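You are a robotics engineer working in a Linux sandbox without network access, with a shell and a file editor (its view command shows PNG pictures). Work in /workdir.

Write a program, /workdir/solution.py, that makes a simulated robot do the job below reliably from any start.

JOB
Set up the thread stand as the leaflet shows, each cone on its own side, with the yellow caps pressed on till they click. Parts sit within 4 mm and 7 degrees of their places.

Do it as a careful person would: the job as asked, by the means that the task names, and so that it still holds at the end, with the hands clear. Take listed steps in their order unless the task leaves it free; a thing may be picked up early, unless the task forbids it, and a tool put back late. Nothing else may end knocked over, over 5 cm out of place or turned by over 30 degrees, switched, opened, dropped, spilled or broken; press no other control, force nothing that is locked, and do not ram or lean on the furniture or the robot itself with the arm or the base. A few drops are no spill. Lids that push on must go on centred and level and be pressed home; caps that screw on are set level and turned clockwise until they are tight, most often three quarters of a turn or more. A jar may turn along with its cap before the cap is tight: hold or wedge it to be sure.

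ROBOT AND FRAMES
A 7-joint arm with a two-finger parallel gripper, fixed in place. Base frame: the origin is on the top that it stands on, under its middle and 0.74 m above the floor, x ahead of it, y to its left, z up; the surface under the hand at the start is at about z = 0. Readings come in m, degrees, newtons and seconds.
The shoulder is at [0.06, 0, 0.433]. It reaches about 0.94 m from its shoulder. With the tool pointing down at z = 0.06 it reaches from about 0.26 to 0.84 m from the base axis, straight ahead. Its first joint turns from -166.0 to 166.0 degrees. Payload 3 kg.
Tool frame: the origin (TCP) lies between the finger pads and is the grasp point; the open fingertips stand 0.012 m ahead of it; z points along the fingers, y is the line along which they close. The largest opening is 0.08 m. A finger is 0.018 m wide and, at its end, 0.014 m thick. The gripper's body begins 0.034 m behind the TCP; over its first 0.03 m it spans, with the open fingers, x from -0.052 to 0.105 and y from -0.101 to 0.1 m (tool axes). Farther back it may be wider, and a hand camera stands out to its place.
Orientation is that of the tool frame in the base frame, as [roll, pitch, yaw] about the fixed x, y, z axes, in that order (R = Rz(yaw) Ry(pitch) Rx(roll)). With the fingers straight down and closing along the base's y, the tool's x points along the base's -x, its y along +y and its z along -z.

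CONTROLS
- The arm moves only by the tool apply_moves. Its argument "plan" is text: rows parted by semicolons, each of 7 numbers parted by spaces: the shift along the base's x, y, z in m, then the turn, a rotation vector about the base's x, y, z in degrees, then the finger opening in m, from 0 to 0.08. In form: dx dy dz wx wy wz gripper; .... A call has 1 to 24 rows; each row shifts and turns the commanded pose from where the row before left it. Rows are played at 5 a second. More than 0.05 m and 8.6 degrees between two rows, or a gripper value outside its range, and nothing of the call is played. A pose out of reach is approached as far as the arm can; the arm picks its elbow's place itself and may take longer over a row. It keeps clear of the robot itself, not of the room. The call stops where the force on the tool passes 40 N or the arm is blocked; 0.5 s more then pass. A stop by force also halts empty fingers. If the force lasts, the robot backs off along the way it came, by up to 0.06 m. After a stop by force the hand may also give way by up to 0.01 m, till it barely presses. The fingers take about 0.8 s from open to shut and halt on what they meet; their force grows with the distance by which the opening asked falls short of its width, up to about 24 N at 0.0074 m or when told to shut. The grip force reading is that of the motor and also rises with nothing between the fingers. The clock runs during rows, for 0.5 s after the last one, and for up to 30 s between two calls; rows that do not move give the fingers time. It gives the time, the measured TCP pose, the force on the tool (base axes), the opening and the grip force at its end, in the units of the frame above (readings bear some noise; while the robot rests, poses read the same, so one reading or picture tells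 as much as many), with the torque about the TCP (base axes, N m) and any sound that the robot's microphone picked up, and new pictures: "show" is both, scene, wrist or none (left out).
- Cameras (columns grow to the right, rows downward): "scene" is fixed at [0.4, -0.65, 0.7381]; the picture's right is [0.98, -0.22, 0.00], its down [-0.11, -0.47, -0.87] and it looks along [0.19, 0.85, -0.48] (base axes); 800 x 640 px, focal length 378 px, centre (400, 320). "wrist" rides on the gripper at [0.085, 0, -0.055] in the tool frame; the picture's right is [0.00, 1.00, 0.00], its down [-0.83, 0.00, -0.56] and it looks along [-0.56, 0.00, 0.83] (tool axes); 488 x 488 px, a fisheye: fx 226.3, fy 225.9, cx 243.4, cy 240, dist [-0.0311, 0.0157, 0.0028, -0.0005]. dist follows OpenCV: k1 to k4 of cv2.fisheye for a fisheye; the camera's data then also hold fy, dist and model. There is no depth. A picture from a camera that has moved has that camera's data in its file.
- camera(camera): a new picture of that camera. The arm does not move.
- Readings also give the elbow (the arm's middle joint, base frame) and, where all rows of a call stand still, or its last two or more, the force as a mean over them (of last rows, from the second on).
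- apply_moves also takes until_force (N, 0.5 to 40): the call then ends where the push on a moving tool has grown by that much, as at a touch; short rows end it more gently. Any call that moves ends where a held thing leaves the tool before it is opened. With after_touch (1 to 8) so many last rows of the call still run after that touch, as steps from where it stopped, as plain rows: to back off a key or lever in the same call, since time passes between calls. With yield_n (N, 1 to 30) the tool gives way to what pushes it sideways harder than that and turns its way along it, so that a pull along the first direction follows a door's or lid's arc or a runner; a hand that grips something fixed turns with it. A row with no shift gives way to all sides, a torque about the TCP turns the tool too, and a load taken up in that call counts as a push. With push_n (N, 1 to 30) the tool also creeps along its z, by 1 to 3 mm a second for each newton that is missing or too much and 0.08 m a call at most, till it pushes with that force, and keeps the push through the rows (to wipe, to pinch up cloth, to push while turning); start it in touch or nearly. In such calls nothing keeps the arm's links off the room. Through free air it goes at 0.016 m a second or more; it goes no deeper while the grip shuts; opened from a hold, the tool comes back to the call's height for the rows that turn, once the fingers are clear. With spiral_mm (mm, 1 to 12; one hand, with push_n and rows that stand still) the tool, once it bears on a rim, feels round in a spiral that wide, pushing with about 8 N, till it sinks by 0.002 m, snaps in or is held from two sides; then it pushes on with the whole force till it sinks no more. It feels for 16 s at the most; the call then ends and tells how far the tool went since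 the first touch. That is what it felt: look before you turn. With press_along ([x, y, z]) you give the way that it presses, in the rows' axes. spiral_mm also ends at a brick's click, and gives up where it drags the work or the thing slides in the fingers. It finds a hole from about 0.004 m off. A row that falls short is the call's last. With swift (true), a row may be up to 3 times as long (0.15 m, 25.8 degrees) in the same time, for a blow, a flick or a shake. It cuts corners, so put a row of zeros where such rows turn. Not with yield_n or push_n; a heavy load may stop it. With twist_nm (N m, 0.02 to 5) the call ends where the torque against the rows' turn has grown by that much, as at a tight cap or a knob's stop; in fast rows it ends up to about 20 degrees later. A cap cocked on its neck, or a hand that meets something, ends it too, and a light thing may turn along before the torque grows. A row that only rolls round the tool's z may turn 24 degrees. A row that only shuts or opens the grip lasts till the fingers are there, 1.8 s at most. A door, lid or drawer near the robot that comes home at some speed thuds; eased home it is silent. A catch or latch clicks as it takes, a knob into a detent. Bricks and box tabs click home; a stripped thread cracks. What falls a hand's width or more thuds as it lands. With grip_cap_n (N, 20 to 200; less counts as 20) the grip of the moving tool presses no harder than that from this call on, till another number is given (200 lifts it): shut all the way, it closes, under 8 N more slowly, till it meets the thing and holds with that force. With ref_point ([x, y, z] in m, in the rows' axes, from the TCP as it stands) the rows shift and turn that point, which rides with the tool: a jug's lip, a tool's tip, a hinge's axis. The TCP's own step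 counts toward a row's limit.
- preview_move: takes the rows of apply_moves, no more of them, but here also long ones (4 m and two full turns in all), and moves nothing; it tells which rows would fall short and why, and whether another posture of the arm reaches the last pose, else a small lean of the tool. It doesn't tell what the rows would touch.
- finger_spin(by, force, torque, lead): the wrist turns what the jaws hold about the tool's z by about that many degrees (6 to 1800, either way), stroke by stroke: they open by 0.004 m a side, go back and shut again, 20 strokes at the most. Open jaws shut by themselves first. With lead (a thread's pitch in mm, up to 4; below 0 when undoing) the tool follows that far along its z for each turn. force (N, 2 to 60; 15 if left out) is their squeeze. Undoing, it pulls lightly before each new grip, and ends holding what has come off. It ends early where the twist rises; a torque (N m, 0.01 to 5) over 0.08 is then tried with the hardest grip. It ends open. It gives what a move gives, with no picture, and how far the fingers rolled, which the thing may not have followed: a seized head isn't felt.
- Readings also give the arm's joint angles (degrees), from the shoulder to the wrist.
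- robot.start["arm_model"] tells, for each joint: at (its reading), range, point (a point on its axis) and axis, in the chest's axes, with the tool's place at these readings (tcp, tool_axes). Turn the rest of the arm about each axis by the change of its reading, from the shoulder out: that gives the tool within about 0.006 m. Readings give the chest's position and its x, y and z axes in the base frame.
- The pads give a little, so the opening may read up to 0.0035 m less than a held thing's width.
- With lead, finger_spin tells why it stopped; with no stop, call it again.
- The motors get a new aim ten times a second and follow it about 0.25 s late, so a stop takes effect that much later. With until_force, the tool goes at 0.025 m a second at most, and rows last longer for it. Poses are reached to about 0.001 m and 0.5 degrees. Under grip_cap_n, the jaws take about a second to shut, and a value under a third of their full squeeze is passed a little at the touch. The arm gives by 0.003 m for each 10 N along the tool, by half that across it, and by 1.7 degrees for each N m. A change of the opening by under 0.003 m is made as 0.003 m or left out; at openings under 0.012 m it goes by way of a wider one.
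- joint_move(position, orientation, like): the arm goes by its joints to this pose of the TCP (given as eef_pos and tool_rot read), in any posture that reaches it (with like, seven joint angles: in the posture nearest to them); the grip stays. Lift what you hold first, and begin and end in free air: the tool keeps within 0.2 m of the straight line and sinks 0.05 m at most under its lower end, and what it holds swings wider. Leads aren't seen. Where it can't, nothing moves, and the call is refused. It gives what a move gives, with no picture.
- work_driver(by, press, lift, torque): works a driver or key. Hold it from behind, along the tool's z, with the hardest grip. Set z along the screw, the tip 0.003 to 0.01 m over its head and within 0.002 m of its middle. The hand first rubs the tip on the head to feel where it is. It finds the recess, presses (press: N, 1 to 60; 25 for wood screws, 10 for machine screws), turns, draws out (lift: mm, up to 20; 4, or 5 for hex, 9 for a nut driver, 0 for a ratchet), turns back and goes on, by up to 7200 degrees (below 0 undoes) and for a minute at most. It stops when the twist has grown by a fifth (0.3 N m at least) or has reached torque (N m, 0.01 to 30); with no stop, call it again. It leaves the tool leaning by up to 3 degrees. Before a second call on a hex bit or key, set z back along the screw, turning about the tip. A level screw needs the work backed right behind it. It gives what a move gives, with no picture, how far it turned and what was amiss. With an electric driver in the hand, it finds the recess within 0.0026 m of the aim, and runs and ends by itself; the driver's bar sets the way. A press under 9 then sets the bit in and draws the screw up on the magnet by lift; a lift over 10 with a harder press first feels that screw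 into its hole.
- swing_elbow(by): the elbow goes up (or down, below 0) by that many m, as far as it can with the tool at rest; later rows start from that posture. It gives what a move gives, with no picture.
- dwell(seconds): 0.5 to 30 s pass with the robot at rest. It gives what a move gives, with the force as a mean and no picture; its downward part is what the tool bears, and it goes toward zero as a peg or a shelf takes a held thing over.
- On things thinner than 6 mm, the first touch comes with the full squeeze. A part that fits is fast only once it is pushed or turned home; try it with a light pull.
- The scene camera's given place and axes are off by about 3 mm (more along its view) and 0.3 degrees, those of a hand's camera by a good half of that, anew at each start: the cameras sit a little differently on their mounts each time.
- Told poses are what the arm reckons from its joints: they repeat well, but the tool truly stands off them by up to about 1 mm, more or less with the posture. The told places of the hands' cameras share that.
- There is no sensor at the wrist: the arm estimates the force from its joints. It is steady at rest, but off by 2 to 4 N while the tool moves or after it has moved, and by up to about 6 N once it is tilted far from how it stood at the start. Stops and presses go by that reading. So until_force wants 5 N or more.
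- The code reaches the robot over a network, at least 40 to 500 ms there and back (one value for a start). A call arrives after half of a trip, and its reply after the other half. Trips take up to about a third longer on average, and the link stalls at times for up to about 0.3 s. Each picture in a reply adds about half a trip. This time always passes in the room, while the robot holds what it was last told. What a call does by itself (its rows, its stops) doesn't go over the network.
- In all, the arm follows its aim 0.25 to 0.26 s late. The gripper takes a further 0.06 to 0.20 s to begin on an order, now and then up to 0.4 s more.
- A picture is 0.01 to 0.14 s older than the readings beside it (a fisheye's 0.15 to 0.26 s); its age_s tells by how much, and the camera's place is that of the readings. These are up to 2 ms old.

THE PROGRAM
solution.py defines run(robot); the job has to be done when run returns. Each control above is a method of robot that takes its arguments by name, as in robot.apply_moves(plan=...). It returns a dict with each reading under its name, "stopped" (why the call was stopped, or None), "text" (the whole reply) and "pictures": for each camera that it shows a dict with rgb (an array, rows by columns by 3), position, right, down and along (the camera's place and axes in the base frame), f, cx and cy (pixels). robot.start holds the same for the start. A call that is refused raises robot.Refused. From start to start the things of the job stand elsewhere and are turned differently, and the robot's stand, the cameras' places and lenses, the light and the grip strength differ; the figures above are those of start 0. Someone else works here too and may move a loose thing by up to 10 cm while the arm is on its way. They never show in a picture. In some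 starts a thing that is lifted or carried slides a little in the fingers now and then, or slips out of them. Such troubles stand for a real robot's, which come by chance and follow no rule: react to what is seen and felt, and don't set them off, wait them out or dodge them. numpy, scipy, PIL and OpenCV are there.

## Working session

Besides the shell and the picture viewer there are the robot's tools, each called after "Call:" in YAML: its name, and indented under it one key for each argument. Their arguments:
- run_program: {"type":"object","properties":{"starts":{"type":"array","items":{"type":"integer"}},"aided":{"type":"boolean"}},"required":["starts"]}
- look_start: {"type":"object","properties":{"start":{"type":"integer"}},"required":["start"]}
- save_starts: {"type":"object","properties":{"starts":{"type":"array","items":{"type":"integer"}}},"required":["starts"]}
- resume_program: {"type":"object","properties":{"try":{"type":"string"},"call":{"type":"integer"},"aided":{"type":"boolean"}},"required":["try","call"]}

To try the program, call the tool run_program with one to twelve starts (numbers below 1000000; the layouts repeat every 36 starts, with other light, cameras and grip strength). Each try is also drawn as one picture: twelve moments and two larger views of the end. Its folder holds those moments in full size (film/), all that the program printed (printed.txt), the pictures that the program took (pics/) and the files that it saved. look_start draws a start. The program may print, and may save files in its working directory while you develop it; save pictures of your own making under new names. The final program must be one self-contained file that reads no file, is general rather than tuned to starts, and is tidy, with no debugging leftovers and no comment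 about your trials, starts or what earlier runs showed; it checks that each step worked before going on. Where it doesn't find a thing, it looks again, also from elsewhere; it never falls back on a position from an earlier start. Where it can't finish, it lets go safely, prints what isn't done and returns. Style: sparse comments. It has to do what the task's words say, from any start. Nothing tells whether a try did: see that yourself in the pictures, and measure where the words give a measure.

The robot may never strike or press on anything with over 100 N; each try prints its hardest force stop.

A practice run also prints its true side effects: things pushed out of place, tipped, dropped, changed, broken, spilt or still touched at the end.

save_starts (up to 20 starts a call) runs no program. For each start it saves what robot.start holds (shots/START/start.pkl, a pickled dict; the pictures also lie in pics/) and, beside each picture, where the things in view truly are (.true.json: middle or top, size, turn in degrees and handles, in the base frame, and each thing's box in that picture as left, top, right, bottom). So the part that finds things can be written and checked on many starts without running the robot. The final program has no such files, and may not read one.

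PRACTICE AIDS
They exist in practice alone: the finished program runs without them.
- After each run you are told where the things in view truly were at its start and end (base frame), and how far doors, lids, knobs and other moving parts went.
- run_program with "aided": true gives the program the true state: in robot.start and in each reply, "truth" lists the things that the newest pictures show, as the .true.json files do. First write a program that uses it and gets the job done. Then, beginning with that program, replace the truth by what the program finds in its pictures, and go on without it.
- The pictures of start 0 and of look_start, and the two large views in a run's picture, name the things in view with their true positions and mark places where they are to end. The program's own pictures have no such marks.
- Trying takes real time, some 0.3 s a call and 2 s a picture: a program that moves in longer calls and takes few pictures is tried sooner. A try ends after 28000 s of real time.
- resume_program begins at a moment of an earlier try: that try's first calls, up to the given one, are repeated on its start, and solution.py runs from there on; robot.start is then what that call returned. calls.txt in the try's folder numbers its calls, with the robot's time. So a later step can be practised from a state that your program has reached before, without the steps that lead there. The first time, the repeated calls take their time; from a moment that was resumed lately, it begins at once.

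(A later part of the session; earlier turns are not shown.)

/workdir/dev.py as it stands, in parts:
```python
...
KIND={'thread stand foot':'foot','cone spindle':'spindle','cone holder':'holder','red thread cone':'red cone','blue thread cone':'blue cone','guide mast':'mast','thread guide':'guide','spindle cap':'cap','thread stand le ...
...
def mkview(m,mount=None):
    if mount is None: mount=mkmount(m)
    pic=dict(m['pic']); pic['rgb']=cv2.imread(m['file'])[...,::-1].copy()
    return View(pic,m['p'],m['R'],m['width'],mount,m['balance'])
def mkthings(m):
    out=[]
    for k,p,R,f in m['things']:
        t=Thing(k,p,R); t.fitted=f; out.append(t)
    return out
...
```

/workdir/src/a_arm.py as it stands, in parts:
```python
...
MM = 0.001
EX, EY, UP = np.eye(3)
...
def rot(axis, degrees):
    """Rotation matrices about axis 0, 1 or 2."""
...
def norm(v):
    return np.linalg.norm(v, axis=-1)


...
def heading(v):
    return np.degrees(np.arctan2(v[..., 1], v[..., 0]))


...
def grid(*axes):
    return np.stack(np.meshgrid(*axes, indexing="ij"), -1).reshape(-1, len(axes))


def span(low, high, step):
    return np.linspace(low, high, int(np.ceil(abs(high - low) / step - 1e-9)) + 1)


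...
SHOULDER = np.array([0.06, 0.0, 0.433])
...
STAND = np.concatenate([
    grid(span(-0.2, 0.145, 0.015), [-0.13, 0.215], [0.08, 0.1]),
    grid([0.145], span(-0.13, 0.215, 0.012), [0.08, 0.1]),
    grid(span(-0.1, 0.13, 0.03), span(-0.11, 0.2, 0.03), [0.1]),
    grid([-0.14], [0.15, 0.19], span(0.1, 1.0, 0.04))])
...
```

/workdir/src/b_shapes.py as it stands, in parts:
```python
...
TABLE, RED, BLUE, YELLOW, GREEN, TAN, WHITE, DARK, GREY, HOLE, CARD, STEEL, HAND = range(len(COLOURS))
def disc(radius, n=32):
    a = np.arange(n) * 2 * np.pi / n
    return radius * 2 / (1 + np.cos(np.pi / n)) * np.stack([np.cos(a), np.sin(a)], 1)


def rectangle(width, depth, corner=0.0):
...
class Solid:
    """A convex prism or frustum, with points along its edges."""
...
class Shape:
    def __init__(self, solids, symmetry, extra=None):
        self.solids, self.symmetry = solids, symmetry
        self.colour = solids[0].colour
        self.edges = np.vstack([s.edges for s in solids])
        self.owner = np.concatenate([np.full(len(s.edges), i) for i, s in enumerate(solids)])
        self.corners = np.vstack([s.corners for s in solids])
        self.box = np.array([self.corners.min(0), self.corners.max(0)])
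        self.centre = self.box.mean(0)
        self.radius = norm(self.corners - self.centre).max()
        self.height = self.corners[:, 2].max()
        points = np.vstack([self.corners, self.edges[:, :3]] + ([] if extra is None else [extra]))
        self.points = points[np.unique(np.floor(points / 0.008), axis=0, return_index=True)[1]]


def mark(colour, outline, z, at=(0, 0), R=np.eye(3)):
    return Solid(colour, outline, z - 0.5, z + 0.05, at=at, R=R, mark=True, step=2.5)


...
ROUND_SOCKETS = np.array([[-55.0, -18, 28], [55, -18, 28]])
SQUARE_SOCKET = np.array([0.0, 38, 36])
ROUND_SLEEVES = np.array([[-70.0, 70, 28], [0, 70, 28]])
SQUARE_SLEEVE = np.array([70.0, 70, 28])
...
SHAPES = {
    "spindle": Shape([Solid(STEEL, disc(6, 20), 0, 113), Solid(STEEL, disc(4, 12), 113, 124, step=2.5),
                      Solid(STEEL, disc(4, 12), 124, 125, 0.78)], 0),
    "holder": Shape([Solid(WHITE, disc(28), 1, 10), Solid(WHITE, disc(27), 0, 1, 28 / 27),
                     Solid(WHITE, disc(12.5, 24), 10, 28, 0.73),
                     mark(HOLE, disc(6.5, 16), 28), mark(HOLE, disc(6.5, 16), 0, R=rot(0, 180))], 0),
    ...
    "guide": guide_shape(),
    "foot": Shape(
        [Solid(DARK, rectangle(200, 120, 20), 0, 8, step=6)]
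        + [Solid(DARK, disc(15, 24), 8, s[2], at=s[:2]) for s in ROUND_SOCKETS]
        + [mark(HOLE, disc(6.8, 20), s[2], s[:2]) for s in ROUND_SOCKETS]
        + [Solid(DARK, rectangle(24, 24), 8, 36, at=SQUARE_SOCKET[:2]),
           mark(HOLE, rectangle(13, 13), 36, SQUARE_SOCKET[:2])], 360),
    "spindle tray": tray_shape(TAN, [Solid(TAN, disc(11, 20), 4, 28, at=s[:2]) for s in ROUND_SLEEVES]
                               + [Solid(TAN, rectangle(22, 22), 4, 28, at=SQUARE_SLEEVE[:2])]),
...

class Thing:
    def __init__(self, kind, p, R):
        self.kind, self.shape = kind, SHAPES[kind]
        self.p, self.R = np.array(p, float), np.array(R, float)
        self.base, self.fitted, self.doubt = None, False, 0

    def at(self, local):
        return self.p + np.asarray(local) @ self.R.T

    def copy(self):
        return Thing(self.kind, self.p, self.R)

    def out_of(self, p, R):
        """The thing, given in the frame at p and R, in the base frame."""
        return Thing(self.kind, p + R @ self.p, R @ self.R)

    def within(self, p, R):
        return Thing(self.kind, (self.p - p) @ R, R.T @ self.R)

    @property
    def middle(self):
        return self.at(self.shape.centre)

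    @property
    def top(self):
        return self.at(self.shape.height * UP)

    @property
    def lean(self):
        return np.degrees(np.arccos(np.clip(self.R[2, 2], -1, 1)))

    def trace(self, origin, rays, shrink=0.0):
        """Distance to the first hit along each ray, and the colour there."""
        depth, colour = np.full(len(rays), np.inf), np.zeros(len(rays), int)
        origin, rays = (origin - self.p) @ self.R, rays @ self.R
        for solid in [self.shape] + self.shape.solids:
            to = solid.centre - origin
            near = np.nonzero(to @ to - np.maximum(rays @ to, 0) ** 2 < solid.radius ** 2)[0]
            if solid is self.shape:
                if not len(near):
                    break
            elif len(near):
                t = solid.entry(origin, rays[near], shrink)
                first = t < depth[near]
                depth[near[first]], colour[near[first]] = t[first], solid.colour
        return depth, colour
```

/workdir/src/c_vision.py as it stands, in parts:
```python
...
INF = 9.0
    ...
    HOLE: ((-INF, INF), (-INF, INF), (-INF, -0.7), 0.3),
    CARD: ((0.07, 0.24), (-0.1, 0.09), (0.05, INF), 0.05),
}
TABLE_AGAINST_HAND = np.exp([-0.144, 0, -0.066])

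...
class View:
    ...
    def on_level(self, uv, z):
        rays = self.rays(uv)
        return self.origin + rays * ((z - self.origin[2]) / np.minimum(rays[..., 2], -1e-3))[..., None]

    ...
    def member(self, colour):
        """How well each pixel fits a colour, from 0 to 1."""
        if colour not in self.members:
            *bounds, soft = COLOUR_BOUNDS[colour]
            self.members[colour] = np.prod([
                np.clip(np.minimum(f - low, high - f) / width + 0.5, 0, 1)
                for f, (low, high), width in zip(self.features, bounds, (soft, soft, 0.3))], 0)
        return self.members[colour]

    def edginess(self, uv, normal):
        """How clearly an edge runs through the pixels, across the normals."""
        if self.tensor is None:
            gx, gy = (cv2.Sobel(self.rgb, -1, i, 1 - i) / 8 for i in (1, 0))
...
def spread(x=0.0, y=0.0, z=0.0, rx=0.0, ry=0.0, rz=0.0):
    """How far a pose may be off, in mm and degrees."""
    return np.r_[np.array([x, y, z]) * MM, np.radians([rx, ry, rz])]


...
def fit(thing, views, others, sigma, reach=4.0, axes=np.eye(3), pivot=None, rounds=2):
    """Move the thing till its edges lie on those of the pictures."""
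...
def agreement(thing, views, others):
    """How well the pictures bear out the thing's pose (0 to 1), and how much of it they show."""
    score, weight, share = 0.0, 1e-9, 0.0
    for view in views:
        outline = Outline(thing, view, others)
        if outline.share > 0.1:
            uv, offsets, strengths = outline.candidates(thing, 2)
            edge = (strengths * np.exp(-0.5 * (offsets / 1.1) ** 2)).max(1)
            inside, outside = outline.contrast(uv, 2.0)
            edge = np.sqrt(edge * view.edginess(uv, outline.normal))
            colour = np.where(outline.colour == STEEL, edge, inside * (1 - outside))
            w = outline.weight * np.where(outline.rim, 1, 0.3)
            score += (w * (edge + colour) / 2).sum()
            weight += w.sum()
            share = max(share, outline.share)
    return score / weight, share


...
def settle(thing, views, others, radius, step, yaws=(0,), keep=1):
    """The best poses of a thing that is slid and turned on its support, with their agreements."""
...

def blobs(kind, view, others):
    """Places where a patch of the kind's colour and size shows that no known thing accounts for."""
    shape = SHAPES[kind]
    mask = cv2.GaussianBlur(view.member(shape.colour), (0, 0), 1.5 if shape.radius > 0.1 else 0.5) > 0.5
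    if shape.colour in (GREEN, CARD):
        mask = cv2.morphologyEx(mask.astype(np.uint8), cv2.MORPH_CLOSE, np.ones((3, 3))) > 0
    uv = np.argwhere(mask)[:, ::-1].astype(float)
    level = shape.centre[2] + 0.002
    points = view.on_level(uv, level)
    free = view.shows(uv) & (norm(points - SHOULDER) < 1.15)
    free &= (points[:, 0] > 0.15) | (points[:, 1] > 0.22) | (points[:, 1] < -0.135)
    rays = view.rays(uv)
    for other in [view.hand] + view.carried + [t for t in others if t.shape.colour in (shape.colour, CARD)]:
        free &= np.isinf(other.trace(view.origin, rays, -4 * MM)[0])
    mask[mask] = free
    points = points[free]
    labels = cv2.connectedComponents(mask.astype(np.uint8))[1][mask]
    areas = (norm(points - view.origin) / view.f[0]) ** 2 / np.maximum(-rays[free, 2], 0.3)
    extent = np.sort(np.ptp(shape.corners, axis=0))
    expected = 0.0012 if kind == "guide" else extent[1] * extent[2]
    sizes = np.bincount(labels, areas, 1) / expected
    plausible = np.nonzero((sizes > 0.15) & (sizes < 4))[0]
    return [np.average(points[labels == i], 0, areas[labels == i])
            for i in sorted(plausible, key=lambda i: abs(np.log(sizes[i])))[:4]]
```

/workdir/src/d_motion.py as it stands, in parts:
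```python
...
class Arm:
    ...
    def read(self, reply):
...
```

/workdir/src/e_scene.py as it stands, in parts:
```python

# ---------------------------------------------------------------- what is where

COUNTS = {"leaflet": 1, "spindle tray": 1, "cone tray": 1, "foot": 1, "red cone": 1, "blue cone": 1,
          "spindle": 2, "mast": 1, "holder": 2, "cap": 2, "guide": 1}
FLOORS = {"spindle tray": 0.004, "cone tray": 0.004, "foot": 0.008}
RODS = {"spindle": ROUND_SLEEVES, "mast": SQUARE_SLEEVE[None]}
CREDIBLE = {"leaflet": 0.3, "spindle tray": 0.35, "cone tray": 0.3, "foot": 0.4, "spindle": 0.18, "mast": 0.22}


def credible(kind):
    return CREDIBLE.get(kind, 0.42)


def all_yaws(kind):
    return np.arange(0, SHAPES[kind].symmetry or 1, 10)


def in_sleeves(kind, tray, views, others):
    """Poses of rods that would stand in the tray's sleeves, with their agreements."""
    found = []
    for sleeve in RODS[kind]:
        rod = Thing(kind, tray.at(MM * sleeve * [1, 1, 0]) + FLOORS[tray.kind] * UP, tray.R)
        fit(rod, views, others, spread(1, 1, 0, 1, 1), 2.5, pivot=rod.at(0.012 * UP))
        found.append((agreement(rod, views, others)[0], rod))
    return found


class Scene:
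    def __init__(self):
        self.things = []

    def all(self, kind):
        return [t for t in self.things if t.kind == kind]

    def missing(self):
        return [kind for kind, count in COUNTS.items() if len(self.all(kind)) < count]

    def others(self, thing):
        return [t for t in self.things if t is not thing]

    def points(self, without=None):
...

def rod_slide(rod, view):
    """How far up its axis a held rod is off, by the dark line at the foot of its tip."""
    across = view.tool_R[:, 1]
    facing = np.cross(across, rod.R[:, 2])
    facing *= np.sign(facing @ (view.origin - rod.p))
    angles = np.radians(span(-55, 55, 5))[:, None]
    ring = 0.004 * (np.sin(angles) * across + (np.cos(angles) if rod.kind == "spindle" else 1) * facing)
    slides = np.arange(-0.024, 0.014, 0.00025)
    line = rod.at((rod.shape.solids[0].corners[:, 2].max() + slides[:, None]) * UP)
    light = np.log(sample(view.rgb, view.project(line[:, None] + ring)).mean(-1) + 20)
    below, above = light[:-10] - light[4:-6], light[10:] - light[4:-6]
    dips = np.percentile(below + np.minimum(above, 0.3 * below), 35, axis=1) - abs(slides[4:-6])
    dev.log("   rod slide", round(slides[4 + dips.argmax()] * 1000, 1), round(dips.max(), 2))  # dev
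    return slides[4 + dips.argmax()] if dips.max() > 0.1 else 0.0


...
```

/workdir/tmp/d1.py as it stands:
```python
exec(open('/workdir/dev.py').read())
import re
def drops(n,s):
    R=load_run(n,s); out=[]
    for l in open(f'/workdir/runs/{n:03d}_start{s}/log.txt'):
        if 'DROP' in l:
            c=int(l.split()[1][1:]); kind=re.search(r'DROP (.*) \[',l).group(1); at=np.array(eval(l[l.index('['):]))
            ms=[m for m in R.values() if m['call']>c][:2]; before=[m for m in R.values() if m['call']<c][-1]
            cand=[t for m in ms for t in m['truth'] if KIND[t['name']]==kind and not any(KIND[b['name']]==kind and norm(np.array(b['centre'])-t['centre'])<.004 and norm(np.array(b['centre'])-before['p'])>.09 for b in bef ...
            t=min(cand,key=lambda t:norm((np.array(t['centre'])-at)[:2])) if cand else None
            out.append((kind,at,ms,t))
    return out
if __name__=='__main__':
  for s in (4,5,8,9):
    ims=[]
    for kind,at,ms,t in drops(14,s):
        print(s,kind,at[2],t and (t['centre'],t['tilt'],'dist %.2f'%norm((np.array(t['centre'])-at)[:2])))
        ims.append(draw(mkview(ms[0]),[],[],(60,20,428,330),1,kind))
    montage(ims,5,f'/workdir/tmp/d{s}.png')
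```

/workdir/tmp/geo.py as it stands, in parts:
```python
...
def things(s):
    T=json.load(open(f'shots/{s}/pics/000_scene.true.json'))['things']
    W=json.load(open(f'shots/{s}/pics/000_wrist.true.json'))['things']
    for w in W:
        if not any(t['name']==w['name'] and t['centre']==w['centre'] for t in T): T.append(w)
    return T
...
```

View /workdir/tmp/a.png

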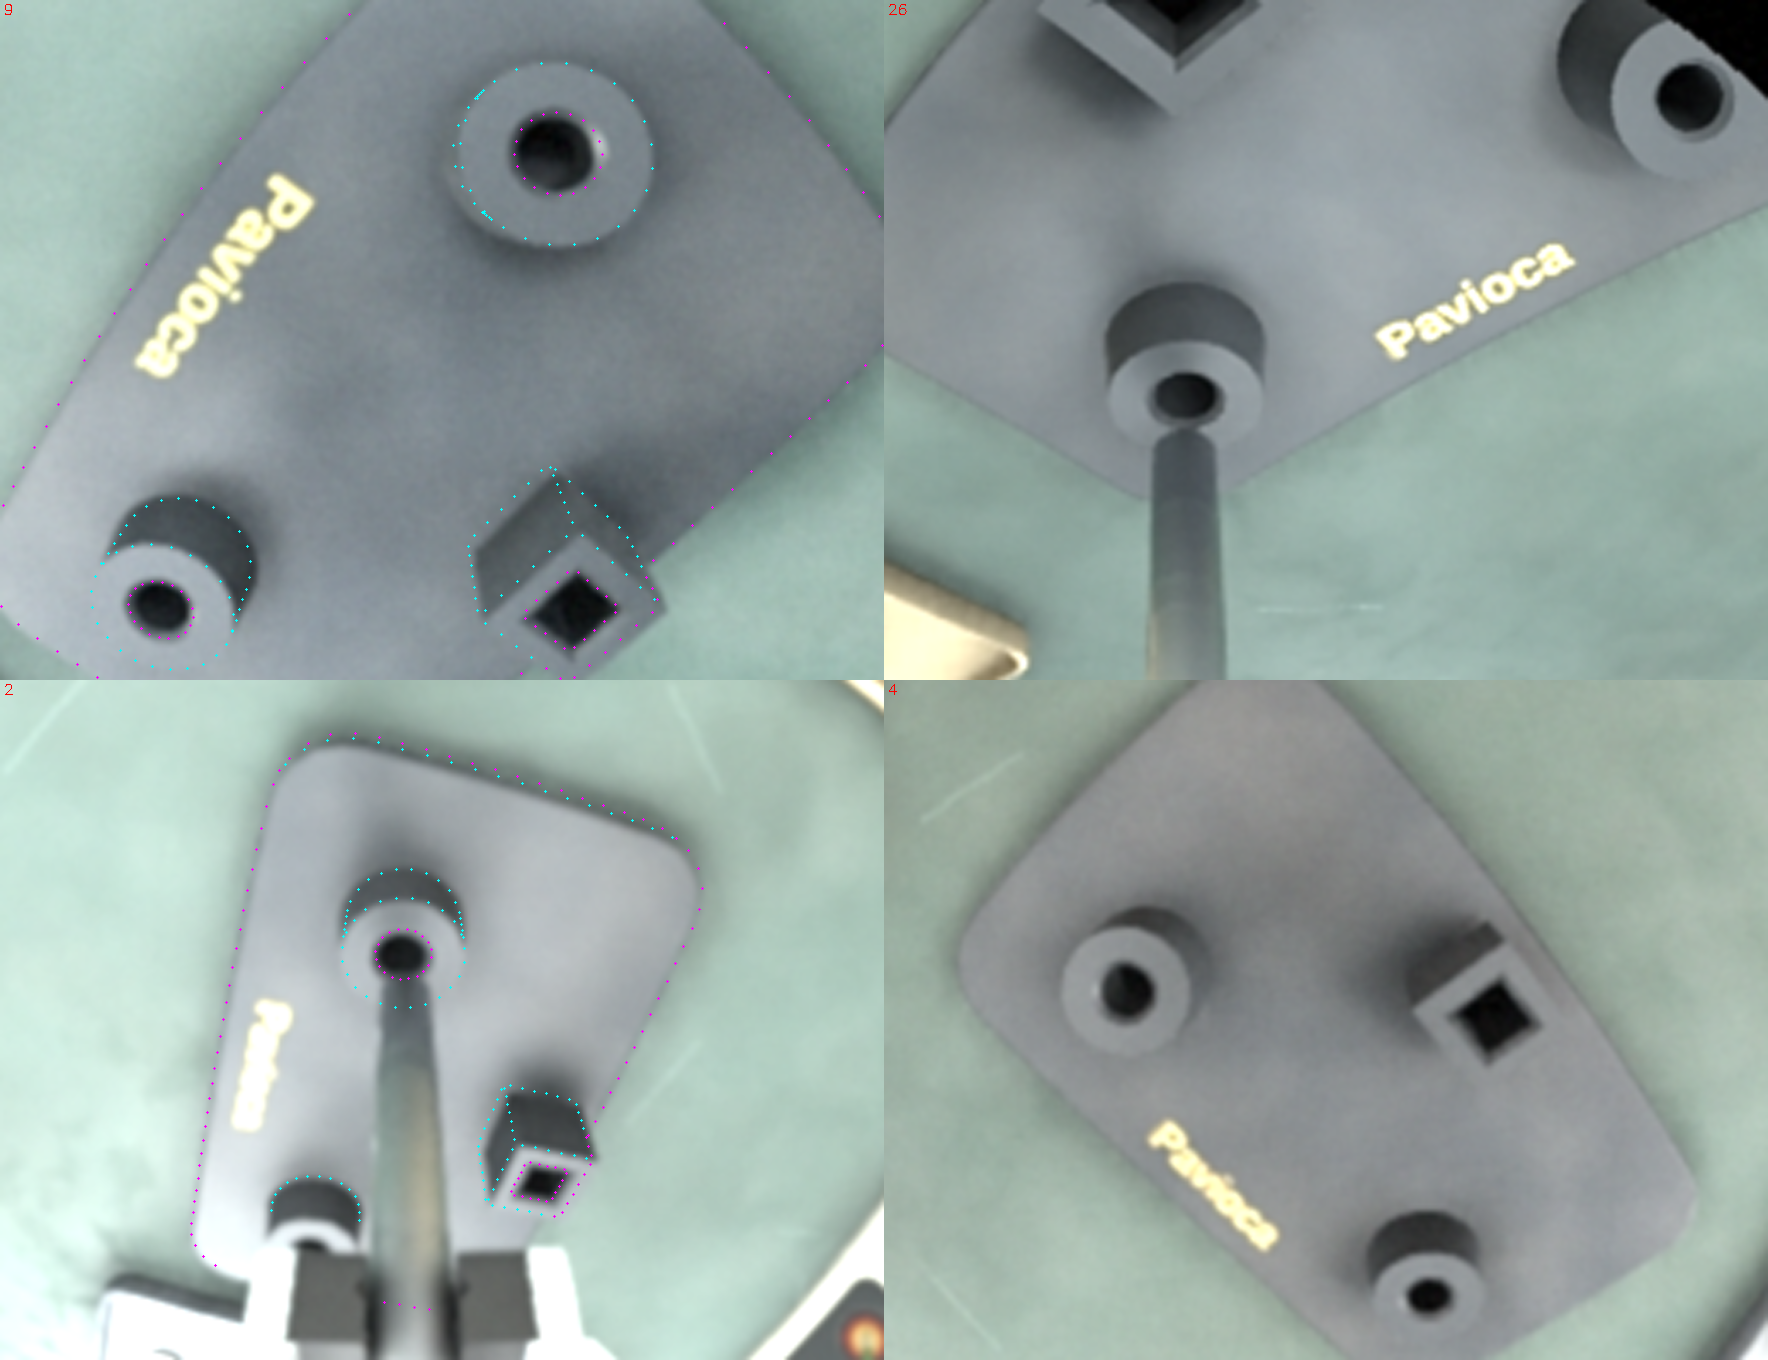

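```bash
cd /workdir && cp -r src tmp/src_v1 && python3 - <<'E'
s=open('src/b_shapes.py').read()
old=s[s.index('    "foot": Shape('):s.index('    "spindle tray": tray_shape')]
new='''    "foot": Shape(
        [Solid(DARK, rectangle(199.5, 120, 19), 1, 8.5, step=6)]
        + [Solid(DARK, disc(15, 24), 9.5, s[2], at=s[:2]) for s in ROUND_SOCKETS]
        + [mark(HOLE, disc(6.5, 20), s[2], s[:2]) for s in ROUND_SOCKETS]
        + [Solid(DARK, rectangle(25, 25), 9.5, 36, at=SQUARE_SOCKET[:2]),
           mark(HOLE, rectangle(12.6, 12.6), 36, SQUARE_SOCKET[:2])], 360),
'''
s=s.replace(old,new)
s=s.replace('''        self.height = self.corners[:, 2].max()
''','''        self.height = self.corners[:, 2].max()
        self.core = np.vstack([0.6 * s.edges[:, :3] + 0.4 * s.centre for s in solids if not s.mark])
''')
s=s.replace('''class Thing:
    def __init__(self, kind, p, R):
        self.kind, self.shape = kind, SHAPES[kind]
        self.p, self.R = np.array(p, float), np.array(R, float)
        self.base, self.fitted, self.doubt = None, False, 0
''','''class Thing:
    """A shape at a pose. It rests on base; if it sits in a socket, it can lean about the height pivot."""

    def __init__(self, kind, p, R, pivot=None):
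        self.kind, self.shape = kind, SHAPES[kind]
        self.p, self.R = np.array(p, float), np.array(R, float)
        self.base, self.pivot, self.fitted = None, pivot, False
''')
s=s.replace("return Thing(self.kind, self.p, self.R)","return Thing(self.kind, self.p, self.R, self.pivot)")
s=s.replace('''    @property
    def lean(self):''','''    @property
    def lowest(self):
        return self.at(self.shape.corners)[:, 2].min()

    @property
    def big(self):
        return self.shape.radius > 0.1

    @property
    def lean(self):''')
s=s.replace('''    def trace(self, origin, rays, shrink=0.0):
        """Distance''','''    def contains(self, points):
        local = (points - self.p) @ self.R
        return np.any([(local @ s.normals.T < s.offsets).all(1) for s in self.shape.solids], 0)

    def trace(self, origin, rays, shrink=0.0):
        """Distance''')
open('src/b_shapes.py','w').write(s)

s=open('src/c_vision.py').read()
s=s.replace('''    CARD: ((0.07, 0.24), (-0.1, 0.09), (0.05, INF), 0.05),
''','''    CARD: ((0.07, 0.24), (-0.1, 0.09), (0.05, INF), 0.05),
    STEEL: ((0.03, 0.25), (-0.04, 0.25), (-0.2, INF), 0.05),
''')
s=s.replace('''                for f, (low, high), width in zip(self.features, bounds, (soft, soft, 0.3))], 0)
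        return self.members[colour]
''','''                for f, (low, high), width in zip(self.features, bounds, (soft, soft, 0.3))], 0)
            if colour == STEEL:
                ratio = np.log((self.rgb + 8) / (cv2.medianBlur(self.rgb.astype(np.uint8), 41) + 8.0))
                self.members[colour] *= (ratio.mean(2) > 0.22) | (ratio[..., 2] - ratio[..., 0] > 0.2)
        return self.members[colour]
''')
s=s.replace('''    """How well the pictures bear out the thing's pose (0 to 1), and how much of it they show."""''','''    """How well the pictures bear out the thing's pose (0 to 1), what share of it they show, and how many edges."""''')
s=s.replace("    return score / weight, share\n","    return score / weight, share, weight\n")
old=s[s.index("def blobs("):]
new='''def blobs(kind, view, others):
    """Places and headings of patches of the kind's colour and size that no known thing accounts for."""
    shape = SHAPES[kind]
    mask = cv2.GaussianBlur(view.member(shape.colour), (0, 0), 1.5 if shape.radius > 0.1 else 0.5) > 0.5
    if shape.colour in (GREEN, CARD, STEEL):
        mask = cv2.morphologyEx(mask.astype(np.uint8), cv2.MORPH_CLOSE, np.ones((3, 3))) > 0
    uv = np.argwhere(mask)[:, ::-1].astype(float)
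    points = view.on_level(uv, 0.012 if shape.colour == STEEL else shape.centre[2] + 0.002)
    free = view.shows(uv) & (norm(points - SHOULDER) < 1.15)
    free &= (points[:, 0] > 0.15) | (points[:, 1] > 0.22) | (points[:, 1] < -0.135)
    rays = view.rays(uv)
    alike = (WHITE, STEEL) if shape.colour in (WHITE, STEEL) else (shape.colour,)
    for other in [view.hand] + view.carried + [t for t in others if t.shape.colour in alike + (CARD,)]:
        free &= np.isinf(other.trace(view.origin, rays, -4 * MM)[0])
    mask[mask] = free
    points = points[free]
    labels = cv2.connectedComponents(mask.astype(np.uint8))[1][mask]
    areas = (norm(points - view.origin) / view.f[0]) ** 2 / np.maximum(-rays[free, 2], 0.3)
    extent = np.sort(np.ptp(shape.corners, axis=0))
    expected = 0.0012 if kind == "guide" else extent[1] * extent[2]
    sizes = np.bincount(labels, areas, 1) / expected
    found = []
    for i in sorted(np.nonzero((sizes > 0.15) & (sizes < 4))[0], key=lambda i: abs(np.log(sizes[i]))):
        place = np.average(points[labels == i], 0, areas[labels == i])
        _, spreads, axes = np.linalg.svd(points[labels == i] - place, full_matrices=False)
        if shape.colour != STEEL or len(spreads) > 1 and spreads[0] > 3 * spreads[1]:
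            found.append((place, heading(axes[0])))
    return found[:4]
'''
s=s.replace(old,new)
open('src/c_vision.py','w').write(s)

s=open('src/e_scene.py').read()
tail=s[s.index("def rod_slide"):]
head='''

# ---------------------------------------------------------------- what is where

COUNTS = {"leaflet": 1, "spindle tray": 1, "cone tray": 1, "foot": 1, "red cone": 1, "blue cone": 1,
          "holder": 2, "cap": 2, "guide": 1, "spindle": 2, "mast": 1}
FLOORS = {"spindle tray": 0.004, "cone tray": 0.004, "foot": 0.01}
RODS = {"spindle": ROUND_SLEEVES, "mast": SQUARE_SLEEVE[None]}
CREDIBLE = {"leaflet": 0.3, "spindle tray": 0.35, "cone tray": 0.3, "foot": 0.4, "spindle": 0.18, "mast": 0.22}
CONE_LEANS, ROD_LEANS = (0, 15, 80, 95, 110, 180), (90, 82, 98, 70, 110)
RESTING_LEANS = {"red cone": CONE_LEANS, "blue cone": CONE_LEANS, "spindle": ROD_LEANS, "mast": ROD_LEANS,
                 "holder": (0, 15, 35, 90, 137, 180), "cap": (0, 25, 90, 155, 180), "guide": (0, 12, -12, 167, 180, -90)}


def credible(kind):
    return CREDIBLE.get(kind, 0.42)


def all_yaws(kind):
    return np.arange(0, SHAPES[kind].symmetry or 1, 10)


def best_first(found):
    return sorted(found, key=lambda f: -f[0])


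def in_sleeves(kind, tray, views, others):
    """Poses of rods that would stand in the tray's sleeves, with their agreements."""
    found = []
    for sleeve in RODS[kind]:
        rod = Thing(kind, tray.at(MM * sleeve * [1, 1, 0]) + FLOORS[tray.kind] * UP, tray.R, 0.012)
        fit(rod, views, others, spread(1, 1, 0, 1, 1), 2.5, pivot=rod.at(rod.pivot * UP))
        found.append((agreement(rod, views, others)[0], rod))
    return found


class Scene:
    """The things that are known, and as ghosts those that weren't seen again where they had been."""

    def __init__(self):
        self.things, self.ghosts, self.held = [], [], None

    def all(self, kind):
        return [t for t in self.things if t.kind == kind]

    def missing(self):
        return [kind for kind, count in COUNTS.items() if len(self.all(kind)) + (kind == self.held) < count]

    def others(self, *these):
        return [t for t in self.things if t not in these]

    def points(self, *without):
        return np.concatenate([STAND] + [t.at(t.shape.points) for t in self.others(*without) + self.ghosts])

    def support(self, p):
        """The tray or foot under a point, if any, and the height of the floor there."""
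        for t in self.things:
            if t.kind in FLOORS and (abs((p - t.p) @ t.R) < t.shape.box[1])[:2].all():
                return t, t.p[2] + FLOORS[t.kind]
        return None, 0.0

    def resting(self, kind, place, R):
        thing = Thing(kind, place - R @ SHAPES[kind].centre, R)
        thing.p[2] += (0 if thing.big else self.support(place)[1]) - thing.lowest * (kind != "foot")
        thing.p[2] *= not thing.big
        return thing

    def free_spots(self, *without):
        """The roomiest places on the trays and on the table between them and the robot."""
        floors = [t for t in self.things if t.kind in FLOORS]
        hull = cv2.convexHull(np.vstack([SHOULDER] + [t.at(t.shape.corners) for t in floors])[:, :2].astype(np.float32))
        points, rated = self.points(*without), []
        for x, y in grid(span(0, 0.8, 0.04), span(-0.8, 0.8, 0.04)):
            if cv2.pointPolygonTest(hull, (x, y), True) > 0.04:
                base, floor = self.support(np.array([x, y, 0]))
                room = norm(points[points[:, 2] > floor + 0.001, :2] - [x, y]).min()
                if room > 0.05 and (base is None or base.kind != "foot"):
                    rated.append((min(room, 0.1) + 0.02 * bool(base) - abs(np.hypot(x, y) - 0.53) / 5, [x, y, floor]))
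        return np.array([spot for _, spot in best_first(rated)[:10]]).reshape(-1, 3)

    def add(self, thing):
        if not thing.big and thing.base is None:
            thing.base = self.support(thing.middle)[0]
        self.things.append(thing)
        self.ghosts = [t for t in self.ghosts if t.kind in self.missing()]

    def lose(self, thing):
        self.things.remove(thing)
        self.ghosts.append(thing)

    def move(self, thing, pose, riders=False):
        """Give the thing a new pose; what is fitted to it goes along, and with riders all that rests on it."""
        for rider in self.things:
            if rider.base is thing and (riders or rider.fitted):
                moved = rider.within(thing.p, thing.R).out_of(pose.p, pose.R)
                rider.p, rider.R = moved.p, moved.R
        thing.p, thing.R = pose.p, pose.R

    def refined(self, thing, views, reach=4.0):
        """The thing's pose fitted to the views within the freedom that it has, and its agreement."""
        trial, others = thing.copy(), self.others(thing)
        turns = 3 if thing.shape.symmetry or thing.lean > 8 else 0
        if thing.pivot is None:
            fit(trial, views, others, spread(4, 4, rz=turns), reach, pivot=trial.middle)
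        else:
            fit(trial, views, others, spread(0.8, 0.8, 0.3, 1.5, 1.5, turns), reach, pivot=trial.at(thing.pivot * UP))
        return agreement(trial, views, others)[0], trial

    def in_view(self, thing, views, share):
        near = [v for v in views if norm(thing.middle - v.origin) < 0.55 + thing.shape.radius]
        return agreement(thing, near, self.things)[1] > share

    def shows(self, thing, view):
        """Whether the view shows the thing well, and where it is known to be."""
        if not self.in_view(thing, [view], 0.4):
            return False
        score, pose = self.refined(thing, [view])
        return score > credible(thing.kind) and norm(pose.middle - thing.middle) < 0.008

    def follow(self, thing, views, share=0.3, margin=0.0):
        """Update a thing's pose from the views; tells whether it is there, or None if they can't show that."""
        if not self.in_view(thing, views, share):
            return None
        score, pose = self.refined(thing, views)
        dev.found("follow", pose, score, "" if score > credible(thing.kind) + margin else "DOUBT")  # dev
        if score < credible(thing.kind) + margin:
            return False
        if thing.kind == "foot" or not thing.big or self.in_view(thing, views, 0.7):
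            self.move(thing, pose)
        return True

    def recheck(self, views):
        """Update the loose things in view; those that aren't plainly in their places count as missing again."""
        for thing in [t for kind in COUNTS for t in self.all(kind) if not t.fitted]:
            if self.follow(thing, views, 0.45, 0.08 if thing.big else 0.2) is not False:
                continue
            if not thing.big:
                self.lose(thing)
                continue
            others = [t for t in self.others(thing) if t.base is not thing]
            score, pose = settle(thing, views, others, 0.114, 0.006, np.arange(-45, 46, 7.5), keep=3)[0]
            dev.found("  search", pose, score)  # dev
            if score > max(self.refined(thing, views)[0] + 0.1, credible(thing.kind) + 0.05):
                self.move(thing, pose, riders=True)

    def upright(self, kind, place, views):
        thing = self.resting(kind, place, np.eye(3))
        radius = 0.006 if kind in RODS else max(0.015, thing.shape.radius * 0.55)
        score, pose = settle(thing, views, self.things, radius, radius / 6, all_yaws(kind), keep=3)[0]
        if kind == "spindle tray" and score > credible(kind):
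            pose = max((pose, Thing(kind, pose.p, rot(2, 180) @ pose.R)),
                       key=lambda tray: sum(f[0] for rod in RODS for f in in_sleeves(rod, tray, views, self.things)))
        return score, pose

    def fallen(self, kind, place, direction, views):
        """The way of lying about near a place that explains the most edges, and its agreement."""
        found = []
        for lean in RESTING_LEANS[kind]:
            thing = self.resting(kind, place, rot(0, lean))
            radius = max(0.018, thing.shape.radius * 0.55)
            if kind in RODS:
                yaws = direction + 90 + grid((0, 180), span(-9, 9, 3)).sum(1)
            else:
                yaws = np.arange(0, thing.shape.symmetry or (360 if lean % 180 else 1), 15)
            step = 0.003 if kind in RODS else radius / 6
            for _, pose in settle(thing, views, self.things, radius, step, yaws, keep=2):
                for freedom, handicap in ((None, 0.0 if lean in (0, 90, 95, 137, 167, 180) else 0.04), (spread(5, 5, 5, 7, 7, 5), 0.04)):
                    if freedom is not None:
                        pose = pose.copy()
                        fit(pose, views, self.things, freedom, 4, pivot=pose.middle, rounds=3)
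                    score, _, edges = agreement(pose, views, self.things)
                    found.append(((score - handicap - 0.8 * credible(kind)) * edges, score, pose))
        return best_first(found)[0][1:]

    def candidates(self, kind, views, near):
        """Poses for a thing of the kind, with their agreements; given a place near which it fell, any poses."""
        found = [self.refined(ghost, views) for ghost in self.ghosts if ghost.kind == kind and self.in_view(ghost, views, 0.3)]
        any_pose = near is not None and kind in RESTING_LEANS
        if kind in RODS:
            found += [f for tray in self.all("spindle tray") for f in in_sleeves(kind, tray, views, self.things)]
            if not any_pose:
                return found
            standing = settle(self.resting(kind, near, np.eye(3)), views, self.things, 0.111, 0.003, all_yaws(kind)[::3])
            found.append(self.upright(kind, standing[0][1].middle, views))
        tried = []
        for place, direction in (blob for view in views for blob in blobs(kind, view, self.things)):
            if all(norm(place - other) > max(0.008, SHAPES[kind].radius / 5) for other in tried):
                tried.append(place)
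                found.append(self.fallen(kind, place, direction, views) if any_pose else self.upright(kind, place, views))
        return found

    def overlaps(self, thing):
        if thing.big:
            return any(t.big and norm((t.middle - thing.middle)[:2]) < 0.15 for t in self.things)
        return any(t.contains(thing.at(thing.shape.core)).mean() > 0.12 for t in self.things)

    def discover(self, views, near=None):
        """Look for the missing things in the views; returns those that were found."""
        new = []
        for kind in self.missing():
            for score, thing in best_first(self.candidates(kind, views, near)):
                needed = 0.33 if kind in RODS and thing.pivot is None else credible(kind)
                take = score > needed and kind in self.missing() and not self.overlaps(thing)
                dev.found("discover", thing, score, take)  # dev
                if take:
                    self.add(thing)
                    new.append(thing)
        return new


'''
open('src/e_scene.py','w').write(head+tail)
E
cat > tmp/d2.py <<'E'
exec(open('/workdir/tmp/d1.py').read().split("if __name__")[0])
import sys,devhook
devhook.F=None
ims=[]
for s in map(int,sys.argv[1:]):
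    extra=[]
    for kind,at,ms,t in drops(14,s):
        sc=Scene(); sc.things=mkthings(ms[0])+extra
        for x in sc.things:
            if x.kind in RODS and x not in extra: x.pivot=.012
        for x in sc.all('foot'): x.p[2]=0
        views=[mkview(m) for m in ms]; t0=time.time()
        sc.recheck(views); lost=[g.kind for g in sc.ghosts]; t1=time.time()
        new=sc.discover(views,at*[1,1,0]); t2=time.time()
        T=[x for m in ms for x in m['truth']]
        txt=[]
        for th in new:
            c=[x for x in T if KIND[x['name']]==th.kind]
            x=min(c,key=lambda x:norm(np.array(x['centre'])-th.middle)) if c else dict(centre=[0,0,0],tilt=-1)
            txt.append('%s %.2f e%s lean %.0f/%d'%(th.kind,agreement(th,views,sc.things)[0],np.round((th.middle-x['centre'])*1000).astype(int),th.lean,x['tilt']))
        print(s,kind,'| lost',lost,'|','; '.join(txt),'| missing',sc.missing(),'%.0f+%.0fs'%(t1-t0,t2-t1),flush=True)
        extra=[x for x in sc.things if x in extra or x in new and (x.kind==kind)]
E
(python3 tmp/d2.py 4 5 > tmp/o1 2>&1 & python3 tmp/d2.py 8 9 > tmp/o2 2>&1; wait; cat tmp/o1 tmp/o2)
```

```text
4 spindle | lost ['guide'] | spindle 0.69 e[-122 -299   -6] lean 90/81 | missing ['guide'] 0+9s
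4 mast | lost ['cap', 'guide'] | cap 0.54 e[1 4 0] lean 180/0; mast 0.53 e[-338  905   11] lean 75/90 | missing ['guide'] 0+9s
4 holder | lost ['guide'] | holder 0.84 e[ -2  -3 -17] lean 169/12 | missing ['guide'] 0+11s
4 cap | lost ['guide'] | cap 0.81 e[0 0 0] lean 180/180 | missing ['guide'] 0+4s
4 guide | lost ['holder'] | holder 0.58 e[-1 -1  0] lean 0/0; guide 0.61 e[1 1 0] lean 0/0 | missing [] 1+21s
4 spindle | lost [] | spindle 0.53 e[-307  552    3] lean 77/81 | missing [] 0+8s
4 holder | lost ['holder'] | holder 0.59 e[ -2  -3 -17] lean 169/12; holder 0.44 e[  69 -290    6] lean 22/12 | missing [] 1+9s
4 blue cone | lost ['holder', 'holder', 'guide'] | blue cone 0.64 e[ 2 -1 -5] lean 95/95; holder 0.80 e[  0   0 -15] lean 176/4; holder 0.66 e[ -2  -3 -17] lean 169/12 | missing ['guide'] 1+34s
5 spindle | lost [] | spindle 0.59 e[ 108 -184  -52] lean 82/0 | missing [] 1+9s
5 mast | lost ['holder', 'holder'] | holder 0.70 e[ 0 -2  5] lean 11/0; holder 0.63 e[-1  3  0] lean 0/0; mast 0.61 e[ 0  1 -1] lean 0/0 | missing [] 1+20s
5 holder | lost [] | holder 0.85 e[  1   5 -18] lean 164/18 | missing [] 0+8s
5 cap | lost ['mast'] | cap 0.81 e[ 0 -1  0] lean 0/0; mast 0.72 e[ 0 -1  2] lean 72/71 | missing ['red cone'] 0+13s
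5 guide | lost ['holder'] | red cone 0.49 e[778  54  -7] lean 89/0; holder 0.69 e[0 6 1] lean 10/0; guide 0.57 e[ 0 -1  8] lean 6/172; mast 0.72 e[-1  1  1] lean 71/71 | missing [] 0+28s
5 spindle | lost ['guide'] | guide 0.63 e[0 0 0] lean 173/172; spindle 0.78 e[ 17 -15 -36] lean 109/0; mast 0.66 e[ 119 -311  -33] lean 87/71 | missing ['red cone'] 0+26s
5 blue cone | lost [] | red cone 0.92 e[0 0 0] lean 0/0; blue cone 0.86 e[1 0 0] lean 0/0; guide 0.57 e[0 0 1] lean 169/172; mast 0.61 e[-13 139   5] lean 111/72 | missing [] 0+22s
8 spindle | lost ['blue cone', 'cap', 'guide'] | blue cone 0.60 e[-3 -1  1] lean 0/0; cap 0.51 e[-2  1  0] lean 0/0; guide 0.53 e[-6  1  0] lean 0/0; spindle 0.51 e[-142  298  -61] lean 90/0 | missing [] 0+10s
8 mast | lost [] | mast 0.53 e[0 0 0] lean 0/0 | missing [] 0+7s
8 holder | lost ['spindle'] | holder 0.77 e[  4  -1 -17] lean 172/13; spindle 0.71 e[ 235 -563   -2] lean 81/83 | missing [] 1+14s
8 red cone | lost ['holder', 'holder', 'cap', 'guide', 'mast'] | red cone 0.71 e[ 0  0 -1] lean 104/104; holder 0.67 e[ 2 -1  0] lean 10/13; holder 0.62 e[ 6 -2  7] lean 10/0; cap 0.84 e[0 0 0] lean 0/0; guide 0.65 e[ 1 -1  0] lean 0/0; mast 0.61 e[-592  278  -50] lean 73/0 | missing [] 0+31s
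8 cap | lost ['blue cone', 'holder', 'cap', 'guide'] | blue cone 0.66 e[0 0 0] lean 0/0; holder 0.75 e[ 1  0 -1] lean 10/13; holder 0.74 e[ 641 -603    4] lean 90/13; cap 0.82 e[0 0 0] lean 0/0; cap 0.77 e[ 0 -1  0] lean 0/0; guide 0.62 e[-1 -1  0] lean 0/0; mast 0.67 e[ 222 -510  -80] lean 91/0 | missing [] 0+23s
8 guide | lost ['holder'] | holder 0.74 e[ 698 -593    4] lean 90/13; holder 0.70 e[2 0 0] lean 10/13; guide 0.69 e[ 0 -1  1] lean 8/7; mast 0.67 e[ 280 -461  -69] lean 82/0 | missing [] 1+32s
8 spindle | lost ['spindle'] | holder 0.84 e[  1   0 -17] lean 177/0; spindle 0.55 e[-189  264  -12] lean 90/83; spindle 0.48 e[-2  0 -6] lean 90/84; mast 0.39 e[-712   38  -81] lean 90/0 | missing [] 0+21s
8 holder | lost ['spindle'] | holder 0.58 e[ 269 -366    9] lean 35/0; holder 0.52 e[-408   54   10] lean 97/0; spindle 0.77 e[  94 -436  -10] lean 90/84; mast 0.40 e[-97  65 -64] lean 84/0 | missing [] 0+17s
8 blue cone | lost ['holder', 'guide', 'spindle'] | blue cone 0.67 e[0 0 1] lean 95/95; holder 0.71 e[1 0 0] lean 0/0; guide 0.59 e[ 0 -1  1] lean 8/7; spindle 0.80 e[493 410   9] lean 70/83; spindle 0.59 e[ 647 -711   17] lean 70/90; mast 0.74 e[ 141 -510  -69] lean 83/0 | missing [] 0+28s
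8 cap | lost ['cap'] | holder 0.69 e[1 0 0] lean 0/0; cap 0.78 e[0 0 0] lean 0/0; guide 0.60 e[-1 -1  1] lean 9/7; spindle 0.67 e[ 726 -705   17] lean 70/90; spindle 0.61 e[ 633 -704    0] lean 92/90; mast 0.74 e[ 136 -512  -69] lean 83/0 | missing [] 0+22s
9 spindle | lost ['guide'] | guide 0.51 e[-1 -2  0] lean 0/0; spindle 0.67 e[ 166 -345    7] lean 83/90 | missing [] 0+12s
9 mast | lost ['guide'] | guide 0.53 e[-1 -1  0] lean 0/0; mast 0.88 e[1 1 1] lean 93/90 | missing [] 0+9s
9 holder | lost ['guide', 'spindle'] | holder 0.83 e[  2   5 -18] lean 170/19; guide 0.46 e[ 0 -3  0] lean 0/0; spindle 0.68 e[ 163 -378    5] lean 101/90 | missing [] 0+17s
9 red cone | lost ['cap', 'guide'] | red cone 0.73 e[ 0 -1  1] lean 95/95; cap 0.82 e[-1  0  0] lean 0/0; guide 0.61 e[0 0 0] lean 0/0; spindle 0.71 e[-1  0  0] lean 90/90 | missing [] 0+9s
9 guide | lost ['red cone', 'holder'] | red cone 0.72 e[ 0 -1  1] lean 95/95; holder 0.77 e[1 1 1] lean 19/19; guide 0.68 e[0 0 0] lean 0/0; spindle 0.65 e[324 -51   0] lean 90/90 | missing [] 0+18s
9 spindle | lost ['guide'] | holder 0.82 e[0 0 1] lean 20/19; guide 0.56 e[-17 -12  -1] lean 170/0; spindle 0.72 e[  87 -368    9] lean 82/90; spindle 0.64 e[-5  7  0] lean 90/90 | missing ['red cone'] 0+15s
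9 holder | lost ['spindle'] | red cone 0.83 e[-9 -6  8] lean 110/95; holder 0.84 e[  1   5 -17] lean 169/19; holder 0.49 e[129 221   9] lean 35/19; guide 0.59 e[-1 -1  0] lean 0/0; spindle 0.69 e[ 164 -403   18] lean 110/90 | missing [] 0+19s
9 blue cone | lost ['holder', 'cap', 'cap'] | red cone 0.83 e[-6 -6  7] lean 107/95; blue cone 0.80 e[-1 -1  1] lean 1/0; holder 0.68 e[0 0 1] lean 137/137; cap 0.58 e[0 0 0] lean 0/0; cap 0.48 e[ 1  0 -1] lean 0/0; guide 0.60 e[ 0 -1  0] lean 0/0; spindle 0.70 e[ 171 -380    8] lean 80/90 | missing [] 0+23s
9 cap | lost ['blue cone', 'cap', 'mast'] | red cone 0.73 e[-1 -1  0] lean 92/93; blue cone 0.72 e[-1 -1  1] lean 95/95; holder 0.68 e[0 0 1] lean 137/137; cap 0.45 e[ 1 -1  6] lean 146/180; guide 0.48 e[ 1  1 -1] lean 9/8; spindle 0.67 e[ 181 -412   19] lean 110/90; mast 0.68 e[-932  263   17] lean 110/90 | missing ['cap'] 1+31s
```

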